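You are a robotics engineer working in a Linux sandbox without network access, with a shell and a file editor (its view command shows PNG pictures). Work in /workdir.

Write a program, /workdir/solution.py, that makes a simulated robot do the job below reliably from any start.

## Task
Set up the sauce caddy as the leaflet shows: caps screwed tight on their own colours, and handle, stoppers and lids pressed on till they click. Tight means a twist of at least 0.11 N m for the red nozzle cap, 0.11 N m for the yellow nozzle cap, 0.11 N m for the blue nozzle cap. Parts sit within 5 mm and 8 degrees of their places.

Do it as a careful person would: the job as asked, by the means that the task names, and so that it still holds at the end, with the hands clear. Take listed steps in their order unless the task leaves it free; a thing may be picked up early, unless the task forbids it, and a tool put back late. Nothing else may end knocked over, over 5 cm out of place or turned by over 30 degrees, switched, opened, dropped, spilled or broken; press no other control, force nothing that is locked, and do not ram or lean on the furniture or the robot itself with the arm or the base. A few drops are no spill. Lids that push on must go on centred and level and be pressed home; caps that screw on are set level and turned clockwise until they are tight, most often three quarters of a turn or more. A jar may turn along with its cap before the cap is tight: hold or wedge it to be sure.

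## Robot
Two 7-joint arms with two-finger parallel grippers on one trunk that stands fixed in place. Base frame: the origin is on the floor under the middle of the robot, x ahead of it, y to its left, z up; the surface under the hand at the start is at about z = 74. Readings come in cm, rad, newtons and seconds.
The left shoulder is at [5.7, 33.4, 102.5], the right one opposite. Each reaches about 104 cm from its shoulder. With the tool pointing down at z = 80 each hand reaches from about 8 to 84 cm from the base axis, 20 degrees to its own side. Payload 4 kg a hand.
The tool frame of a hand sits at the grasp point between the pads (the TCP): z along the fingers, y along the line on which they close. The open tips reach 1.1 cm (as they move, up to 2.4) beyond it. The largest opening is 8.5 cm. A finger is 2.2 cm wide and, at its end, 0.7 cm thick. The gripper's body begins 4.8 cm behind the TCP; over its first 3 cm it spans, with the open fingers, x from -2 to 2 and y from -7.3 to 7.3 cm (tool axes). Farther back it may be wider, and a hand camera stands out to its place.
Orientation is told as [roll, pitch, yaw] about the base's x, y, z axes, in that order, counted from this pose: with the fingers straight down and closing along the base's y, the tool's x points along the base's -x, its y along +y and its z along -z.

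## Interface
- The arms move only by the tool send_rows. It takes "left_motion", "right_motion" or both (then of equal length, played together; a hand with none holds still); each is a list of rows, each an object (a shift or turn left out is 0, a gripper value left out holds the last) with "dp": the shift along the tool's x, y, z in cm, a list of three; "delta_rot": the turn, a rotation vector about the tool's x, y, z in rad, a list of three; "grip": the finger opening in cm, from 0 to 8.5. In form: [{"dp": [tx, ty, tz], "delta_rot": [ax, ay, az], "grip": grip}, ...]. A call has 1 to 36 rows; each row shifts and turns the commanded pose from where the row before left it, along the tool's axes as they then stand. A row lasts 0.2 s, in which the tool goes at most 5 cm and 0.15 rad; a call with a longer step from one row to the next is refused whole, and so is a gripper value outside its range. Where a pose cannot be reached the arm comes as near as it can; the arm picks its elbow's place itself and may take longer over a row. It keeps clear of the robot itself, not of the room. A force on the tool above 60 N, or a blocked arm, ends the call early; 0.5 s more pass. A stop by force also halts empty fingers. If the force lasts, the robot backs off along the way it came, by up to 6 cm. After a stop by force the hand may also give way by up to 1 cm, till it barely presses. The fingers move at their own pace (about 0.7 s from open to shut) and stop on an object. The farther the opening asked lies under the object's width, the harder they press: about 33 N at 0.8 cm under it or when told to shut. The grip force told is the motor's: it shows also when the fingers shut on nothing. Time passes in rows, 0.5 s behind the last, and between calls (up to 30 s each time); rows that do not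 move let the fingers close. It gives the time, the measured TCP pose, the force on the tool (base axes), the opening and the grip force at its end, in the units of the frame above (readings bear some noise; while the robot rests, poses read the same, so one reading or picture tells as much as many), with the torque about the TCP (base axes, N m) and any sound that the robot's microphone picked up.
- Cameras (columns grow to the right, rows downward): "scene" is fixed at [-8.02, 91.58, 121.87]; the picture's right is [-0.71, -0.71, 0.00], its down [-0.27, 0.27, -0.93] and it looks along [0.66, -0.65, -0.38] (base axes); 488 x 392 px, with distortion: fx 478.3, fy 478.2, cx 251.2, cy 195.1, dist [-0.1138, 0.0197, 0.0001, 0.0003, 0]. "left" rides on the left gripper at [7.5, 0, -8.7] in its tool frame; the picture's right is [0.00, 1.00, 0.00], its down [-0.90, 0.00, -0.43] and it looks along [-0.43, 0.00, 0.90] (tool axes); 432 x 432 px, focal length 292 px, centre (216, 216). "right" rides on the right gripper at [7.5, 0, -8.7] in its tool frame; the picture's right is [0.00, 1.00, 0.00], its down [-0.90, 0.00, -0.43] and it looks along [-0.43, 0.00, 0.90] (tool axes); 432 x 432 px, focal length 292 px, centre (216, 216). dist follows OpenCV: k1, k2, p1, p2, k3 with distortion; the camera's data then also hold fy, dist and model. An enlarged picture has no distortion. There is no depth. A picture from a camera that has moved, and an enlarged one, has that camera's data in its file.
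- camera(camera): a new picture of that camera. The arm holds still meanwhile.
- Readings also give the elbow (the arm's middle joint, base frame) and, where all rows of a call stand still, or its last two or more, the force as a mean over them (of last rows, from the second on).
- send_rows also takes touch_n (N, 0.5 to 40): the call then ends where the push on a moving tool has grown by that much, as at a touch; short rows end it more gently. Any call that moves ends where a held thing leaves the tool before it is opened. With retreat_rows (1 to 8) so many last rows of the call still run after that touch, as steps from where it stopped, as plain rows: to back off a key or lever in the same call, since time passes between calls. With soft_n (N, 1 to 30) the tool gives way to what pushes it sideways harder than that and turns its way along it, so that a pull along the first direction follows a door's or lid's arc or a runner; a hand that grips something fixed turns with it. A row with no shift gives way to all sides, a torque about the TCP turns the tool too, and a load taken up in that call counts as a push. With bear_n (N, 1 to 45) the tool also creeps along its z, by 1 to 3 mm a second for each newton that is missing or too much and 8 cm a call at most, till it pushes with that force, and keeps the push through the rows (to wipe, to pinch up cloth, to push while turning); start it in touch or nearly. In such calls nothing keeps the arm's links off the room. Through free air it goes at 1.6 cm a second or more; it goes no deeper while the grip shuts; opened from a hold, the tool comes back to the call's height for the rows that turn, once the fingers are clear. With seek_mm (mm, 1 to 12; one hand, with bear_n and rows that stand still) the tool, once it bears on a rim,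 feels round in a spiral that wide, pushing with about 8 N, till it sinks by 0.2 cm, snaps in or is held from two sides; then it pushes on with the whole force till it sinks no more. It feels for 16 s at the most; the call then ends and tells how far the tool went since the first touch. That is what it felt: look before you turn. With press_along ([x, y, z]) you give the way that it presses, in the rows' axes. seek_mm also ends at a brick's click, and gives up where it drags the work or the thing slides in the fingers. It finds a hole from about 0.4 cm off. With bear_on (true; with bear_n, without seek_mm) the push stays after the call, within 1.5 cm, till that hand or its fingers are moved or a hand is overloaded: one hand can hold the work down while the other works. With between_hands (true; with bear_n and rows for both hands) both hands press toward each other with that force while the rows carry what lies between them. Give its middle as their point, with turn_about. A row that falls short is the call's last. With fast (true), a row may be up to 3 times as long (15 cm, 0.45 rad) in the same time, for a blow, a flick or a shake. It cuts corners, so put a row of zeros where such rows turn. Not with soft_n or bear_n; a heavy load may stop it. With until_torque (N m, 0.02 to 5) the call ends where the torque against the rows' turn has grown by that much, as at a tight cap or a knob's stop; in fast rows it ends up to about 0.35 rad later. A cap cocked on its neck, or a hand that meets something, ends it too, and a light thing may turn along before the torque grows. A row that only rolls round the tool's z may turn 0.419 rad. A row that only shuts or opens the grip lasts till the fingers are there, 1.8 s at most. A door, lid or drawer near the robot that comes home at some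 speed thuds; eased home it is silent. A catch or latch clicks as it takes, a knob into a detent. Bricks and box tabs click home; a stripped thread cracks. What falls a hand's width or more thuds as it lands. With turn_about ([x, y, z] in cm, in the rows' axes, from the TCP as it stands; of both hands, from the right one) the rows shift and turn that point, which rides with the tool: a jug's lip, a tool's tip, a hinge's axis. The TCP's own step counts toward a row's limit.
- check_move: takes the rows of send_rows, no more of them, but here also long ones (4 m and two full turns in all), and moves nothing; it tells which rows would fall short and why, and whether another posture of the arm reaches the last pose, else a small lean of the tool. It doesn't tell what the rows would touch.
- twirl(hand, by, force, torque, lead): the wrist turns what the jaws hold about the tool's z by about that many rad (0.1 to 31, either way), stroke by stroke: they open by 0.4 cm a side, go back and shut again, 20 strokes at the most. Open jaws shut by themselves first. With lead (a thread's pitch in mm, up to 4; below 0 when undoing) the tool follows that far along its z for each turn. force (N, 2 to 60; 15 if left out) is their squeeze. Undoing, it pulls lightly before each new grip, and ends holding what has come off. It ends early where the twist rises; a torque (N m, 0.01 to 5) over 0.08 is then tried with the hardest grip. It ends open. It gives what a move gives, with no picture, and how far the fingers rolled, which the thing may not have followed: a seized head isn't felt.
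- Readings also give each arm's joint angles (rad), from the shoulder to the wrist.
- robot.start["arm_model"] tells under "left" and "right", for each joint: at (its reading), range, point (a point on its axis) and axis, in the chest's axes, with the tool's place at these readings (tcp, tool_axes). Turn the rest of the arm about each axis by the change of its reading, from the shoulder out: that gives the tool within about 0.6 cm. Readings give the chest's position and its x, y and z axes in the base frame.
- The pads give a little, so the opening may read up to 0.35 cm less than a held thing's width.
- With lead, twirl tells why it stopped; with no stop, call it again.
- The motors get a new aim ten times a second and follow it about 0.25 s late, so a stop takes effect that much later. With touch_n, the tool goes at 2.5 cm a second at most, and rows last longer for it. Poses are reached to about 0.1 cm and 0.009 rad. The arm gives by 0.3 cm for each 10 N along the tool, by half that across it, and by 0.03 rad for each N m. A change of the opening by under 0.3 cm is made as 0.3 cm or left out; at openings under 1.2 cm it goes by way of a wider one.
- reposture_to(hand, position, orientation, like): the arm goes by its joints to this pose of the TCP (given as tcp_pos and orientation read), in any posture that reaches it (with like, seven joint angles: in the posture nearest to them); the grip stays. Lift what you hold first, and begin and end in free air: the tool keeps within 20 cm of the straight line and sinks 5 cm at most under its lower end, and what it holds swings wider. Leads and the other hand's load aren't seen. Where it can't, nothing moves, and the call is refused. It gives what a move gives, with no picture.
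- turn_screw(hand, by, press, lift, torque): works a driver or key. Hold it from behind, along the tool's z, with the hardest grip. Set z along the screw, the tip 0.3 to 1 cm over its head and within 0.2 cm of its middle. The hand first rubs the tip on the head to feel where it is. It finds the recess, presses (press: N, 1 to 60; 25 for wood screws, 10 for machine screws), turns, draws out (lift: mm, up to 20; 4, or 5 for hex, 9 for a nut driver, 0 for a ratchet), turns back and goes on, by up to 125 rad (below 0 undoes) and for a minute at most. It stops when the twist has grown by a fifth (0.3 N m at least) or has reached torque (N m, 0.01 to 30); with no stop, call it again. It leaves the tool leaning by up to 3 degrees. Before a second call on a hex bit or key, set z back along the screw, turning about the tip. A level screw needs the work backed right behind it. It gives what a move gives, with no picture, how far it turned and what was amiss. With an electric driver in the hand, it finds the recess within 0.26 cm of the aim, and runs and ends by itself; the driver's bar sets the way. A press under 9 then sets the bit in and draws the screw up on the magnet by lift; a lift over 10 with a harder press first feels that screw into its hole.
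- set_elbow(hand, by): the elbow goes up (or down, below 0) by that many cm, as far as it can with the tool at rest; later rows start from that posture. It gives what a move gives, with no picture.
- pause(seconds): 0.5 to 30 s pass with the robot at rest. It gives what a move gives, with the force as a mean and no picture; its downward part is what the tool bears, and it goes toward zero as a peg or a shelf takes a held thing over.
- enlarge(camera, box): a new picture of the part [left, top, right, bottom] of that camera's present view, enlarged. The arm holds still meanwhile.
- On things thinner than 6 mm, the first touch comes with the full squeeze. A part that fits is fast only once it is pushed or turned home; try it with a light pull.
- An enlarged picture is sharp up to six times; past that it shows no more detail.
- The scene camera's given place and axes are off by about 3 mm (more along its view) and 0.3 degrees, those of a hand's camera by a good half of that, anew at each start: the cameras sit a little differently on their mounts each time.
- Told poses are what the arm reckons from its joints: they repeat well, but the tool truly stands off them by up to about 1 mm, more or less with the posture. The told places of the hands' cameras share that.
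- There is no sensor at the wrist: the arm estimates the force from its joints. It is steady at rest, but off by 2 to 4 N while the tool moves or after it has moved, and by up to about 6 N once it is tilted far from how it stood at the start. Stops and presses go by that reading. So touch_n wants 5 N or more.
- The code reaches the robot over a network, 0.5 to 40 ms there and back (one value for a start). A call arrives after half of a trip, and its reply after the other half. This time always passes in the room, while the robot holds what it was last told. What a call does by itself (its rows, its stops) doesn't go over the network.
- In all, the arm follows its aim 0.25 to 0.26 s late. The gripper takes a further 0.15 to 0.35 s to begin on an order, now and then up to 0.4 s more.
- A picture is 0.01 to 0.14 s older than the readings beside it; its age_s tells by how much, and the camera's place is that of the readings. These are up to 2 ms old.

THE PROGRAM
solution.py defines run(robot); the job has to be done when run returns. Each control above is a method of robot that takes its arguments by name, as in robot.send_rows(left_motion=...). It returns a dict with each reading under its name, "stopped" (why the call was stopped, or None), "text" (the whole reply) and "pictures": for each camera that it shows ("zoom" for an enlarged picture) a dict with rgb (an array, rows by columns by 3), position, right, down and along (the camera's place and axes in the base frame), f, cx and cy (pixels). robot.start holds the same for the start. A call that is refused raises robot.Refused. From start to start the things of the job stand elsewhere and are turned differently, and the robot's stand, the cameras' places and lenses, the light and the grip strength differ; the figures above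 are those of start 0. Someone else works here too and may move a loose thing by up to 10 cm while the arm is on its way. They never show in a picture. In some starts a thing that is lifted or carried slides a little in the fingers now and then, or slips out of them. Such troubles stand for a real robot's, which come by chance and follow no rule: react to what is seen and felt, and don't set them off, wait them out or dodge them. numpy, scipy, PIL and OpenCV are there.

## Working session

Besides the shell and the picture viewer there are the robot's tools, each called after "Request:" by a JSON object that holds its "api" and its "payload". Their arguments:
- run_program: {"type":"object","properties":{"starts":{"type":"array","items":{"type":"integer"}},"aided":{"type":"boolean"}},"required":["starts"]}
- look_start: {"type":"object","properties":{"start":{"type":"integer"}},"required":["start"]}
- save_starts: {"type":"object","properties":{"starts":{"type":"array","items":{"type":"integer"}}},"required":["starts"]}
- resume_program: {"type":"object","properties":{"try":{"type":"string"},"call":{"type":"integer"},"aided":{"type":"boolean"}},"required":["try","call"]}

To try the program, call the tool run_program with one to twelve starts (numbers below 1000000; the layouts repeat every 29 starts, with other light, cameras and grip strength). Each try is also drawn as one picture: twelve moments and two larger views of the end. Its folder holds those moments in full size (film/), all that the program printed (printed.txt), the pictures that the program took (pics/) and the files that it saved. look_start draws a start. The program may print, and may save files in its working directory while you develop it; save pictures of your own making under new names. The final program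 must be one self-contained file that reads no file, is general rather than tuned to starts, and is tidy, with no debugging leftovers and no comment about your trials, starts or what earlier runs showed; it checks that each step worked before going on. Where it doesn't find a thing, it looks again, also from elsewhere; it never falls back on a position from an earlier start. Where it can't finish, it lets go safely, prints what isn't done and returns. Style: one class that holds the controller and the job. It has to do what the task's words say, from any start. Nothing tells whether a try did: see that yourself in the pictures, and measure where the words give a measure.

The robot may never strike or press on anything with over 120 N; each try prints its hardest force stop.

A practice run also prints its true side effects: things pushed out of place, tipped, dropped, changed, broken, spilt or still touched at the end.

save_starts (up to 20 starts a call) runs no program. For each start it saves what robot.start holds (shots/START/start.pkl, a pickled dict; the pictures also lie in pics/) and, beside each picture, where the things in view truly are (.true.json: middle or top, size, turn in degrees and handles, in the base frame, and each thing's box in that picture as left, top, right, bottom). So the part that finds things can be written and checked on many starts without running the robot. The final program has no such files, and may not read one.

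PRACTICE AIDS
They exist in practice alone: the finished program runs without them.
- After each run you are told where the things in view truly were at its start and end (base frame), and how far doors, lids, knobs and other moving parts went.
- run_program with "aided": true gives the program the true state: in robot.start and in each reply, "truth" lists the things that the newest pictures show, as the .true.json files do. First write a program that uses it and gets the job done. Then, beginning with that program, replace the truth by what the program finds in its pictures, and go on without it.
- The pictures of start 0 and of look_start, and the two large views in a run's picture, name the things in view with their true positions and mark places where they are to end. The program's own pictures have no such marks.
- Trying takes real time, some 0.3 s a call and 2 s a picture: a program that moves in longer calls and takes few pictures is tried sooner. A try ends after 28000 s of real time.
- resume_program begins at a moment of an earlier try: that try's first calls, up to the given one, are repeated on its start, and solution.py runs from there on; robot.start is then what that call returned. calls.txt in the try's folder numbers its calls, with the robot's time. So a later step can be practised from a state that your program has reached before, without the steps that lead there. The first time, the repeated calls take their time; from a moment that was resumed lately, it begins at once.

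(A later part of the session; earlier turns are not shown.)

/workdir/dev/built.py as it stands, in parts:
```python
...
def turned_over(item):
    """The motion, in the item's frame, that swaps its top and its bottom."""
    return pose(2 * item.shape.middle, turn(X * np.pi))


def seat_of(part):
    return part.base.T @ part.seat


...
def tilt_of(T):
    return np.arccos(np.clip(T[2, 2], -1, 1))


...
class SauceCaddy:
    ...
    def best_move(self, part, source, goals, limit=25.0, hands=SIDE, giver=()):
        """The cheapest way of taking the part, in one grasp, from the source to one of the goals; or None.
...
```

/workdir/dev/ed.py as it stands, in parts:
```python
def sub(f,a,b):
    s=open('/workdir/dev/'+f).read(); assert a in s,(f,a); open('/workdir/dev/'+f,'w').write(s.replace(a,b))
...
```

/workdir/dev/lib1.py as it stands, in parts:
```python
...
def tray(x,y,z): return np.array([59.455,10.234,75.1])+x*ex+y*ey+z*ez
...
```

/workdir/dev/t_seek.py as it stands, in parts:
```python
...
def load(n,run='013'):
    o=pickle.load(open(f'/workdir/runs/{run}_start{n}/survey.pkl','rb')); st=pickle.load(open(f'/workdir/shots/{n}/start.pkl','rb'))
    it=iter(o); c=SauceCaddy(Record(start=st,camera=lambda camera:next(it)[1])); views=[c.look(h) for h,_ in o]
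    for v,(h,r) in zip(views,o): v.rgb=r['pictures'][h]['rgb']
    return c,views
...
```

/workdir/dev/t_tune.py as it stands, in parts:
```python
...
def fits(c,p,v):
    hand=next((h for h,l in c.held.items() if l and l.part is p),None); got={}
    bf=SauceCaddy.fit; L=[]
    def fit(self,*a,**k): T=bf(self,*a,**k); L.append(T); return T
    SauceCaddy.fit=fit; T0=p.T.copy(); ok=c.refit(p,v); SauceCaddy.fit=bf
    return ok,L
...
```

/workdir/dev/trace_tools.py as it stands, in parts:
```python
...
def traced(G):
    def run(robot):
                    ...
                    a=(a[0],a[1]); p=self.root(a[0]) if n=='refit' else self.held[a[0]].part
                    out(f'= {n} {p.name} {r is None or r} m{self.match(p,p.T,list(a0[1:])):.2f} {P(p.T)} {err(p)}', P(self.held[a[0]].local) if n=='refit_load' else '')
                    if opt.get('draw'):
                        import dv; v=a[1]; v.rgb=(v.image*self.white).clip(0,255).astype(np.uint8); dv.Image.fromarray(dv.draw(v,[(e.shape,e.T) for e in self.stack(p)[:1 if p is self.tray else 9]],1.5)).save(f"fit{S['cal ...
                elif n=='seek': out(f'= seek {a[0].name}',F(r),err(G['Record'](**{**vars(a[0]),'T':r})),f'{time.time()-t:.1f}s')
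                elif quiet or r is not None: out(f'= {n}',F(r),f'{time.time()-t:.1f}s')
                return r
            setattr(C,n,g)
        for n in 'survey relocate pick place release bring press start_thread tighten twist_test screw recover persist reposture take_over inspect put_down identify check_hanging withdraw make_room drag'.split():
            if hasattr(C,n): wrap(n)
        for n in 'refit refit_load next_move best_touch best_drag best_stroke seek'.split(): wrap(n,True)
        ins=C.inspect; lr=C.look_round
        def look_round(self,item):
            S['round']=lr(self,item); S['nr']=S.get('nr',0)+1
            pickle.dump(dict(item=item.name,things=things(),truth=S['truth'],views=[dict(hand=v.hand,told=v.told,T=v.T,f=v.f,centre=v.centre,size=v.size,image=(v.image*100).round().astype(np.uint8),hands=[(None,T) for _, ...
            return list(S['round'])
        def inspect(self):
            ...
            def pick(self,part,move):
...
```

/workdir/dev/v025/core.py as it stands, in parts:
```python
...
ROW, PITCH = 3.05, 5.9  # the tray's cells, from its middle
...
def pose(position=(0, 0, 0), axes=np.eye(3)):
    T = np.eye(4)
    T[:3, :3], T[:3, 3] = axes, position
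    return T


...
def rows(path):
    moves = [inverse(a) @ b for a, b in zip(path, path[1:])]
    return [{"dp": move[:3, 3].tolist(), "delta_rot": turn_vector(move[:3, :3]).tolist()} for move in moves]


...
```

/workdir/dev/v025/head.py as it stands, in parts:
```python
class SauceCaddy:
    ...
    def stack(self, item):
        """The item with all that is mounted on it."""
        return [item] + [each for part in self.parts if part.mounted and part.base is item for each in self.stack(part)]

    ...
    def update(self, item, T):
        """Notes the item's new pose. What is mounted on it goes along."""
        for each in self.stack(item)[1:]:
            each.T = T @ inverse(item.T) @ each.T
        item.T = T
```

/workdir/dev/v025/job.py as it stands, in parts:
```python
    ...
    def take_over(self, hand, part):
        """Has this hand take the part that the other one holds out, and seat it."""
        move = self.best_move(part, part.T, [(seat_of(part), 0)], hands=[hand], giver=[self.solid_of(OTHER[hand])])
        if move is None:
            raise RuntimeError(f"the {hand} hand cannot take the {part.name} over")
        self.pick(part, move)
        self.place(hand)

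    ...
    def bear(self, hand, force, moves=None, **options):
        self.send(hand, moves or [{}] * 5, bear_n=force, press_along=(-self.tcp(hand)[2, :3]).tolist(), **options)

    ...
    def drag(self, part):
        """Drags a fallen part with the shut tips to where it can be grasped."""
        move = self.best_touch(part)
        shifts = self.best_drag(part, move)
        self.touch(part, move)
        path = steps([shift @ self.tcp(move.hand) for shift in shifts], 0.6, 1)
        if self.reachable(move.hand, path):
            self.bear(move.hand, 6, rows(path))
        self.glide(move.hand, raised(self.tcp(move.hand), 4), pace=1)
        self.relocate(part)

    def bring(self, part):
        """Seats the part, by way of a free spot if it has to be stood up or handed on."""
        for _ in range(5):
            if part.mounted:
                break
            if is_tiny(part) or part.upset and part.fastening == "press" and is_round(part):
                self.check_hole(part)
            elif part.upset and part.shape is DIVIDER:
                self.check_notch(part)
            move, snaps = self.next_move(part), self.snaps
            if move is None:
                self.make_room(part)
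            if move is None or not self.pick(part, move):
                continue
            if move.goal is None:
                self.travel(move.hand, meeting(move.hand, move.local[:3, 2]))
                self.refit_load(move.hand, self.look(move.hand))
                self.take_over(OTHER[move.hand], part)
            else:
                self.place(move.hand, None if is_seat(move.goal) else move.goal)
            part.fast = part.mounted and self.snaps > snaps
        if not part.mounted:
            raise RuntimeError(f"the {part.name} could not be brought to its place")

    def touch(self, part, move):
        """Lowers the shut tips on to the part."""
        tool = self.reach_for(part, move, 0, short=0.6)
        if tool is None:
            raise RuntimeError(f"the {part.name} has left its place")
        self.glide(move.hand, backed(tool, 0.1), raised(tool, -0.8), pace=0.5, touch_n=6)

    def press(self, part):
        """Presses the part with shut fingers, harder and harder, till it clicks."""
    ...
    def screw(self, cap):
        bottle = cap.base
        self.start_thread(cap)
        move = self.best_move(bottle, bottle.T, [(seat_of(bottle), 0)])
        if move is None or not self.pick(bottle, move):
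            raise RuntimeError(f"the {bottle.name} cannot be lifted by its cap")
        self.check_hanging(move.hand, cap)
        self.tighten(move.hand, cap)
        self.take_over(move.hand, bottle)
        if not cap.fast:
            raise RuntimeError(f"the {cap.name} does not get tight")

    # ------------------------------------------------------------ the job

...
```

```bash
cd /workdir && cat > /tmp/st.py <<'E'
import glob,pickle,sys,numpy as np,re
C={'green topping jar':(-3.05,5.9,'green'),'pink topping jar':(-3.05,-5.9,'pink')}
out={n:[] for n in C}; shown=0
for d in sorted(glob.glob('/workdir/runs/02[45]*')):
    f=open(d+'/fits.pkl','rb'); R=[]
    try:
        while 1: r=pickle.load(f); del r['png']; R.append(r)
    except EOFError: pass
    last=pickle.load(open(sorted(glob.glob(d+'/round*.pkl'))[-1],'rb'))
    log=open(d+'/log.txt').read()
    for r in R:
        for x in r['truth']:
            if x['name']=='teal sauce caddy' and not shown: print(x); shown=1
    for n,c in C.items():
        def off(r):
            t={x['name']:x for x in r['truth']}; h=t.get('black carrying handle')
            if not h or n not in t: return np.full(2,np.nan)
            return r['things']['tray']['T'][:2,:2].T@(np.array(t[n]['centre'][:2])-h['centre'][:2])-c[:2]
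        held=[i for i,r in enumerate(R) if any(l and l['part']==c[2]+' lid' for l in r['held'].values())]
        hj=[i for i,r in enumerate(R) if any(l and l['part']==c[2]+' jar' for l in r['held'].values())]
        if not held or held[-1]+1>=len(R): continue
        o=[off(R[hj[-1]+1]),off(R[held[-1]]),off(R[held[-1]+1]),off(last)]; out[n].append(o)
        tl=re.findall(r'> pick %s lid .*?tilt=(\S+)'%c[2],log); tp=re.findall(r'> press %s lid.*?best_touch .*?\|(t\d+ y-?\d+)'%c[2],log,re.S)
        if np.linalg.norm(o[-1])>.27: print(d[-8:],c[2],np.round(o,2).tolist(),tl[-1],tp[-1:])
for n in C: print(n,np.nanmean(out[n],0).round(2).tolist(),np.nanstd(out[n],0).round(2).tolist())
E
python3 /tmp/st.py
```

```text
start100 green [[-0.13, 0.17], [-0.09, 0.18], [-0.09, 0.18], [-0.09, 0.28]] 0.55 ['t0 y-20']
start103 pink [[0.1, -0.06], [0.13, -0.07], [0.12, -0.17], [0.11, -0.27]] 0.17 ['t0 y40']
{'name': 'teal sauce caddy', 'centre': [49.9, -7.5, 77.0], 'size': [18.2, 12.2, 4.5], 'yaw': -93.0, 'tilt': 0, 'foot_top_z': [74.8, 79.3], 'handles': [[44.0, -7.2, 78.4]]}
_start87 green [[-0.13, 0.14], [-0.12, 0.14], [-0.02, 0.12], [0.21, 0.28]] 0.17 ['t0 y-20']
_start90 green [[0.02, 0.27], [0.02, 0.28], [0.05, 0.37], [0.08, 0.47]] 0.17 ['t0 y-30']
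_start91 pink [[0.27, -0.03], [0.2, -0.02], [0.08, -0.1], [0.23, -0.34]] 0.17 ['t0 y50']
_start93 green [[-0.12, 0.17], [-0.1, 0.18], [-0.1, 0.28], [-0.0, 0.28]] 0.35 ['t0 y-20']
_start95 green [[-0.04, 0.16], [-0.01, 0.17], [-0.02, 0.27], [0.07, 0.38]] 0.17 ['t0 y-50']
start116 green [[-0.18, 0.03], [-0.17, 0.03], [-0.05, 0.11], [0.09, 0.29]] 0.17 ['t0 y170']
start116 pink [[-0.04, -0.02], [-0.05, -0.01], [-0.09, -0.21], [0.09, -0.35]] 0.17 ['t0 y40']
start121 green [[0.33, -0.36], [0.32, -0.36], [0.21, -0.16], [0.42, -0.06]] 0.80 ['t0 y-30']
start121 pink [[0.05, 0.05], [0.18, 0.03], [0.08, -0.07], [0.28, -0.16]] 0.35 ['t0 y40']
start122 pink [[0.03, 0.0], [0.11, 0.06], [0.11, -0.04], [0.32, -0.13]] 0.35 ['t0 y30']
start126 pink [[0.16, 0.08], [0.13, 0.02], [0.13, 0.02], [0.35, -0.04]] 0.17 ['t0 y20']
start131 pink [[0.09, -0.06], [-0.0, -0.14], [0.01, -0.24], [-0.11, -0.4]] 0.00 []
green topping jar [[-0.03, 0.08], [0.0, 0.09], [0.02, 0.13], [0.07, 0.17]] [[0.11, 0.12], [0.1, 0.13], [0.08, 0.11], [0.11, 0.13]]
pink topping jar [[0.04, -0.01], [0.06, -0.03], [0.05, -0.08], [0.1, -0.13]] [[0.08, 0.07], [0.09, 0.09], [0.08, 0.1], [0.12, 0.12]]
```

```bash
cd /workdir/dev && grep -n "PITCH" core.py parts.py kin.py head.py arm.py see.py plan.py job.py | cut -c1-170; python3 - <<'E'
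import glob,pickle,numpy as np
D=[]
for d in sorted(glob.glob('/workdir/runs/02[2345]*')):
    fs=sorted(glob.glob(d+'/round*.pkl'))
    if not fs: continue
    r=pickle.load(open(fs[-1],'rb')); t=[x for x in r['truth'] if 'divider' in x['name'] and x['centre'][2]==77.2]
    if len(t)==2: D.append(np.linalg.norm(np.subtract(t[0]['centre'],t[1]['centre'])))
print(len(D),np.mean(D),np.min(D),np.max(D)); print([x for x in r['truth'] if 'handle' in x['name'] or 'topping' in x['name']])
E
sed -n '/def refit(self/,/def view_facing/p' see.py; sed -n '/def identify/,$p' see.py
```

```text
core.py:20:ROW, PITCH = 3.05, 5.9  # the tray's cells, from its middle
parts.py:20:    for side, y in (("left", PITCH / 2), ("right", -PITCH / 2)):
parts.py:26:    for sauce, body, colour, y in (("peanut", "tan", "yellow", 0), ("chilli", "red", "red", PITCH),
parts.py:27:                                   ("soy", "brown", "blue", -PITCH)):
parts.py:35:    for colour, y in (("green", PITCH), ("pink", -PITCH)):
33 5.984387211199747 5.900847396772773 6.100819617067858
[{'name': 'green topping jar', 'centre': [56.3, -10.4, 78.6], 'size': [4.9, 4.9, 6.8], 'yaw': -137.0, 'tilt': 0, 'foot_top_z': [75.2, 82.0]}, {'name': 'pink topping jar', 'centre': [54.6, -22.7, 78.6], 'size': [4.9, 4.9, 6.8], 'yaw': -138.0, 'tilt': 0, 'foot_top_z': [75.2, 82.0]}, {'name': 'black carrying handle', 'centre': [58.6, -16.9, 81.4], 'size': [17.4, 0.6, 12.4], 'yaw': 82.0, 'tilt': 0, 'foot_top_z': [75.2, 87.6], 'handles': [[58.6, -16.9, 86.8]]}]
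    def refit(self, item, *views):
        """Corrects the pose of a thing, and of what it is fixed to, from close views. Tells whether it is there."""
        item = self.root(item)
        for hand, load in self.held.items():
            if load and load.part is item:
                self.refit_load(hand, *views)
                return True
        quality, T = self.best_fit(item, item.T, views, [rest_doubt(item.T, slack) for slack in (0.4, 2)])
        if quality > 0.4:
            self.update(item, T)
        return quality > 0.4

    def refit_load(self, hand, *views):
        """Corrects the pose of the part in the hand, which may have slid."""
        load, tcp = self.held[hand], self.tcp(hand)
        swivel, skew = 0.4 / load.part.shape.bound, 0.1 if is_shallow(load.part, load.grasped) else 0.005
        doubts = (0.15, 0.04, 0.1, skew, 0.02, 0.005), (0.5, 0.1, 0.8, skew + 0.015, swivel, 0.02)
        if by_edges(load.part, load.width):
            doubts = [(slack, slack, slack, 0.1, 0.1, 0.05) for slack in (0.2, 0.5)]
        quality, T = self.best_fit(load.part, tcp @ load.grasped, views, doubts, backed(tcp, -2))
        if quality > 0.4:
            load.local = inverse(tcp) @ T
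            self.update(load.part, T)

    def look_round(self, item):
        """Views of the item's last known place from three sides."""
        busy = [hand for hand in SIDE if self.held[hand]]
        hand = busy[0] if busy else "left" if item.T[1, 3] > 0 else "right"
        return [self.view_over(hand, middle_of(item) - turn(Z * bearing) @ X * 4, bearing, 105 + 5 * len(busy))
                for bearing in SIDE[hand] * np.array([0.4, 1.6, 2.8])]

    def identify(self, item, views):
        """Notes where the views show the item: loose somewhere or on its seat. Tells whether they show it."""
        T = self.seek(item, views, 0.65 if item.mounted else 0.55, bool(item.holds))
        if item.base is not None and item.base.T is not None:
            seat = item.T if item.mounted else seat_of(item)
            if T is None or tilt_of(T) < 0.1 and norm(T[:3, 3] - seat[:3, 3]) < 1.2:
                near = self.fit(item, seat, views, (0.2, 0.2, 0.2, 0.01, 0.01, 0.01), (0.4, 0.3, 0.2))
                alike = item.shape.colours[0] == item.base.shape.colours[0]
                if T is not None or self.match(item, near, views) > (0.65 if alike and not item.mounted else 0.45):
                    self.update(item, seat)
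                    item.mounted = True
                    return True
        if T is not None:
            self.update(item, T)
            item.mounted, item.fast, item.upset = False, False, True
        return T is not None

    def relocate(self, item, widely=False):
        """Finds a thing again that may not be where it was, first round that place and then all over the board."""
        views, item.lost = [] if item.T is None else self.look_round(item), False
        for scatter in (None, 0, 1)[widely or not views:]:
            if scatter is not None:
                if any(self.held.values()):
                    break
                self.overview(views, scatter)
            near = self.clearest(self.tray, self.tray.T, views, 6)
            found = near and self.refit(self.tray, *near) and self.match(self.tray, self.tray.T, near) > 0.6
            found = found or self.identify(self.tray, views)
            if found if item is self.tray else self.identify(item, views):
                return
        item.lost = True
        raise RuntimeError(f"the {item.name} is nowhere to be seen")
    def identify(self, item, views):
        """Notes where the views show the item: loose somewhere or on its seat. Tells whether they show it."""
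        T = self.seek(item, views, 0.65 if item.mounted else 0.55, bool(item.holds))
        if item.base is not None and item.base.T is not None:
            seat = item.T if item.mounted else seat_of(item)
            if T is None or tilt_of(T) < 0.1 and norm(T[:3, 3] - seat[:3, 3]) < 1.2:
                near = self.fit(item, seat, views, (0.2, 0.2, 0.2, 0.01, 0.01, 0.01), (0.4, 0.3, 0.2))
                alike = item.shape.colours[0] == item.base.shape.colours[0]
                if T is not None or self.match(item, near, views) > (0.65 if alike and not item.mounted else 0.45):
                    self.update(item, seat)
                    item.mounted = True
                    return True
        if T is not None:
            self.update(item, T)
            item.mounted, item.fast, item.upset = False, False, True
        return T is not None

    def relocate(self, item, widely=False):
        """Finds a thing again that may not be where it was, first round that place and then all over the board."""
        views, item.lost = [] if item.T is None else self.look_round(item), False
        for scatter in (None, 0, 1)[widely or not views:]:
            if scatter is not None:
                if any(self.held.values()):
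                    break
                self.overview(views, scatter)
            near = self.clearest(self.tray, self.tray.T, views, 6)
            found = near and self.refit(self.tray, *near) and self.match(self.tray, self.tray.T, near) > 0.6
            found = found or self.identify(self.tray, views)
            if found if item is self.tray else self.identify(item, views):
                return
        item.lost = True
        raise RuntimeError(f"the {item.name} is nowhere to be seen")
```

```bash
cd /workdir/dev && python3 - <<'E'
from ed import *
sub('core.py','ROW, PITCH = 3.05, 5.9','ROW, PITCH = 3.05, 6.0')
sub('job.py','''            raise RuntimeError(f"the {part.name} could not be brought to its place")
''','''            raise RuntimeError(f"the {part.name} could not be brought to its place")
        self.centre(part)

    def centre(self, part):
        """Sets the part in once more if it stands well off the middle of its cell."""
        if part.mounted and norm(part.T[:2, 3] - seat_of(part)[:2, 3]) > 0.35:
            move = self.best_move(part, part.T, [(seat_of(part), 0)])
            if move and self.pick(part, move):
                self.place(move.hand)
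''')
sub('job.py','''        self.take_over(move.hand, bottle)
        if not cap.fast:
            raise RuntimeError(f"the {cap.name} does not get tight")
''','''        self.take_over(move.hand, bottle)
        if not cap.fast:
            raise RuntimeError(f"the {cap.name} does not get tight")
        self.centre(bottle)
''')
sub('job.py','''            self.bear(move.hand, 6, rows(path))
''','''            self.bear(move.hand, 8, [{}] * 5 + rows(path))
''')
E
sed -n '/def send(/,/def reachable/p' arm.py; sed -n '/def update(/,/^$/p' head.py arm.py see.py
cat > exp_a.py <<'E'
def exp(c):
    C=type(c); nm=C.next_move; mr=C.make_room; ce=C.centre; pl=C.place; S=dict(force=None); done=set()
    def next_move(self,part):
        if 'lid' in part.name and part.name not in done and ('green' in part.name)==(int(self.tray.T[0,3]*10)%3>0):
            done.add(part.name); out('FORCED FLIP',part.name)
            if tilt_of(part.T)<.05: self.update(part,part.T@turned_over(part))
        if ('stopper' in part.name or 'divider' in part.name) and .5<tilt_of(part.T)<2.6 and part.name not in done:
            done.add(part.name); S['force']=part; return None
        return nm(self,part)
    def make_room(self,part):
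        if S['force'] is part: S['force']=None; out('FORCED DRAG',part.name); return self.drag(part)
        return mr(self,part)
    seats={p.name:p.seat for p in c.parts}
    def place(self,hand,goal=None):
        p=self.held[hand].part; key=p.name,len(self.stack(p))
        if key in(('green jar',1),('shaker',1),('soy bottle',2)) and key not in done and goal is None:
            done.add(key); p.seat=pose((-.3,.3,0))@p.seat; out('FORCED OFF',p.name)
        try: return pl(self,hand,goal)
        finally: p.seat=seats[p.name]
    C.next_move,C.make_room,C.place=next_move,make_room,place
    C.run(c)
E
echo '{"draw":0,"setbacks":9,"exp":"exp_a.py","drop":{"seed":7,"h":[6,14],"tilt":[0,0.04],"more":1,"p":{"divider":0.4}}}' > opt.json; sed -i "s/make_room drag'.split/make_room drag centre'.split/" trace_tools.py; python3 build.py tail.py; python3 lint.py
```

```text
    def send(self, hand, moves, **options):
        """Plays the rows and returns the reason if they were stopped."""
        for first in range(0, len(moves), 36):
            reply = self.call("send_rows", **{f"{hand}_motion": moves[first:first + 36]}, **options)
            if "out of reach" in reply["text"]:
                raise RuntimeError(f"the {hand} arm fell short of a pose")
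            if reply["stopped"]:
                return reply["stopped"]
        return None

    def reachable(self, hand, path):
    def update(self, item, T):
        """Notes the item's new pose. What is mounted on it goes along."""
        for each in self.stack(item)[1:]:
            each.T = T @ inverse(item.T) @ each.T
        item.T = T

1918 lines
unused globals ['y']
unused methods set()
long lines 0 120
```

```bash
cd /workdir/dev && python3 - <<'E'
from ed import *
sub('job.py','''            raise RuntimeError(f"the {part.name} could not be brought to its place")
        self.centre(part)
''','''            raise RuntimeError(f"the {part.name} could not be brought to its place")
''')
sub('job.py','''            part.fast = part.mounted and self.snaps > snaps
''','''            part.fast = part.mounted and self.snaps > snaps
            self.centre(part)
''')
E
python3 build.py tail.py; python3 lint.py; OMP_NUM_THREADS=1 timeout 500 python3 t_kin.py 1 | tail -3
```

```text
1918 lines
unused globals ['y']
unused methods set()
long lines 0 120
1 69s {'R': 15, 'E': 11, 's': 435, 'fail': 0} elbow (115, 'pink lid') 
```

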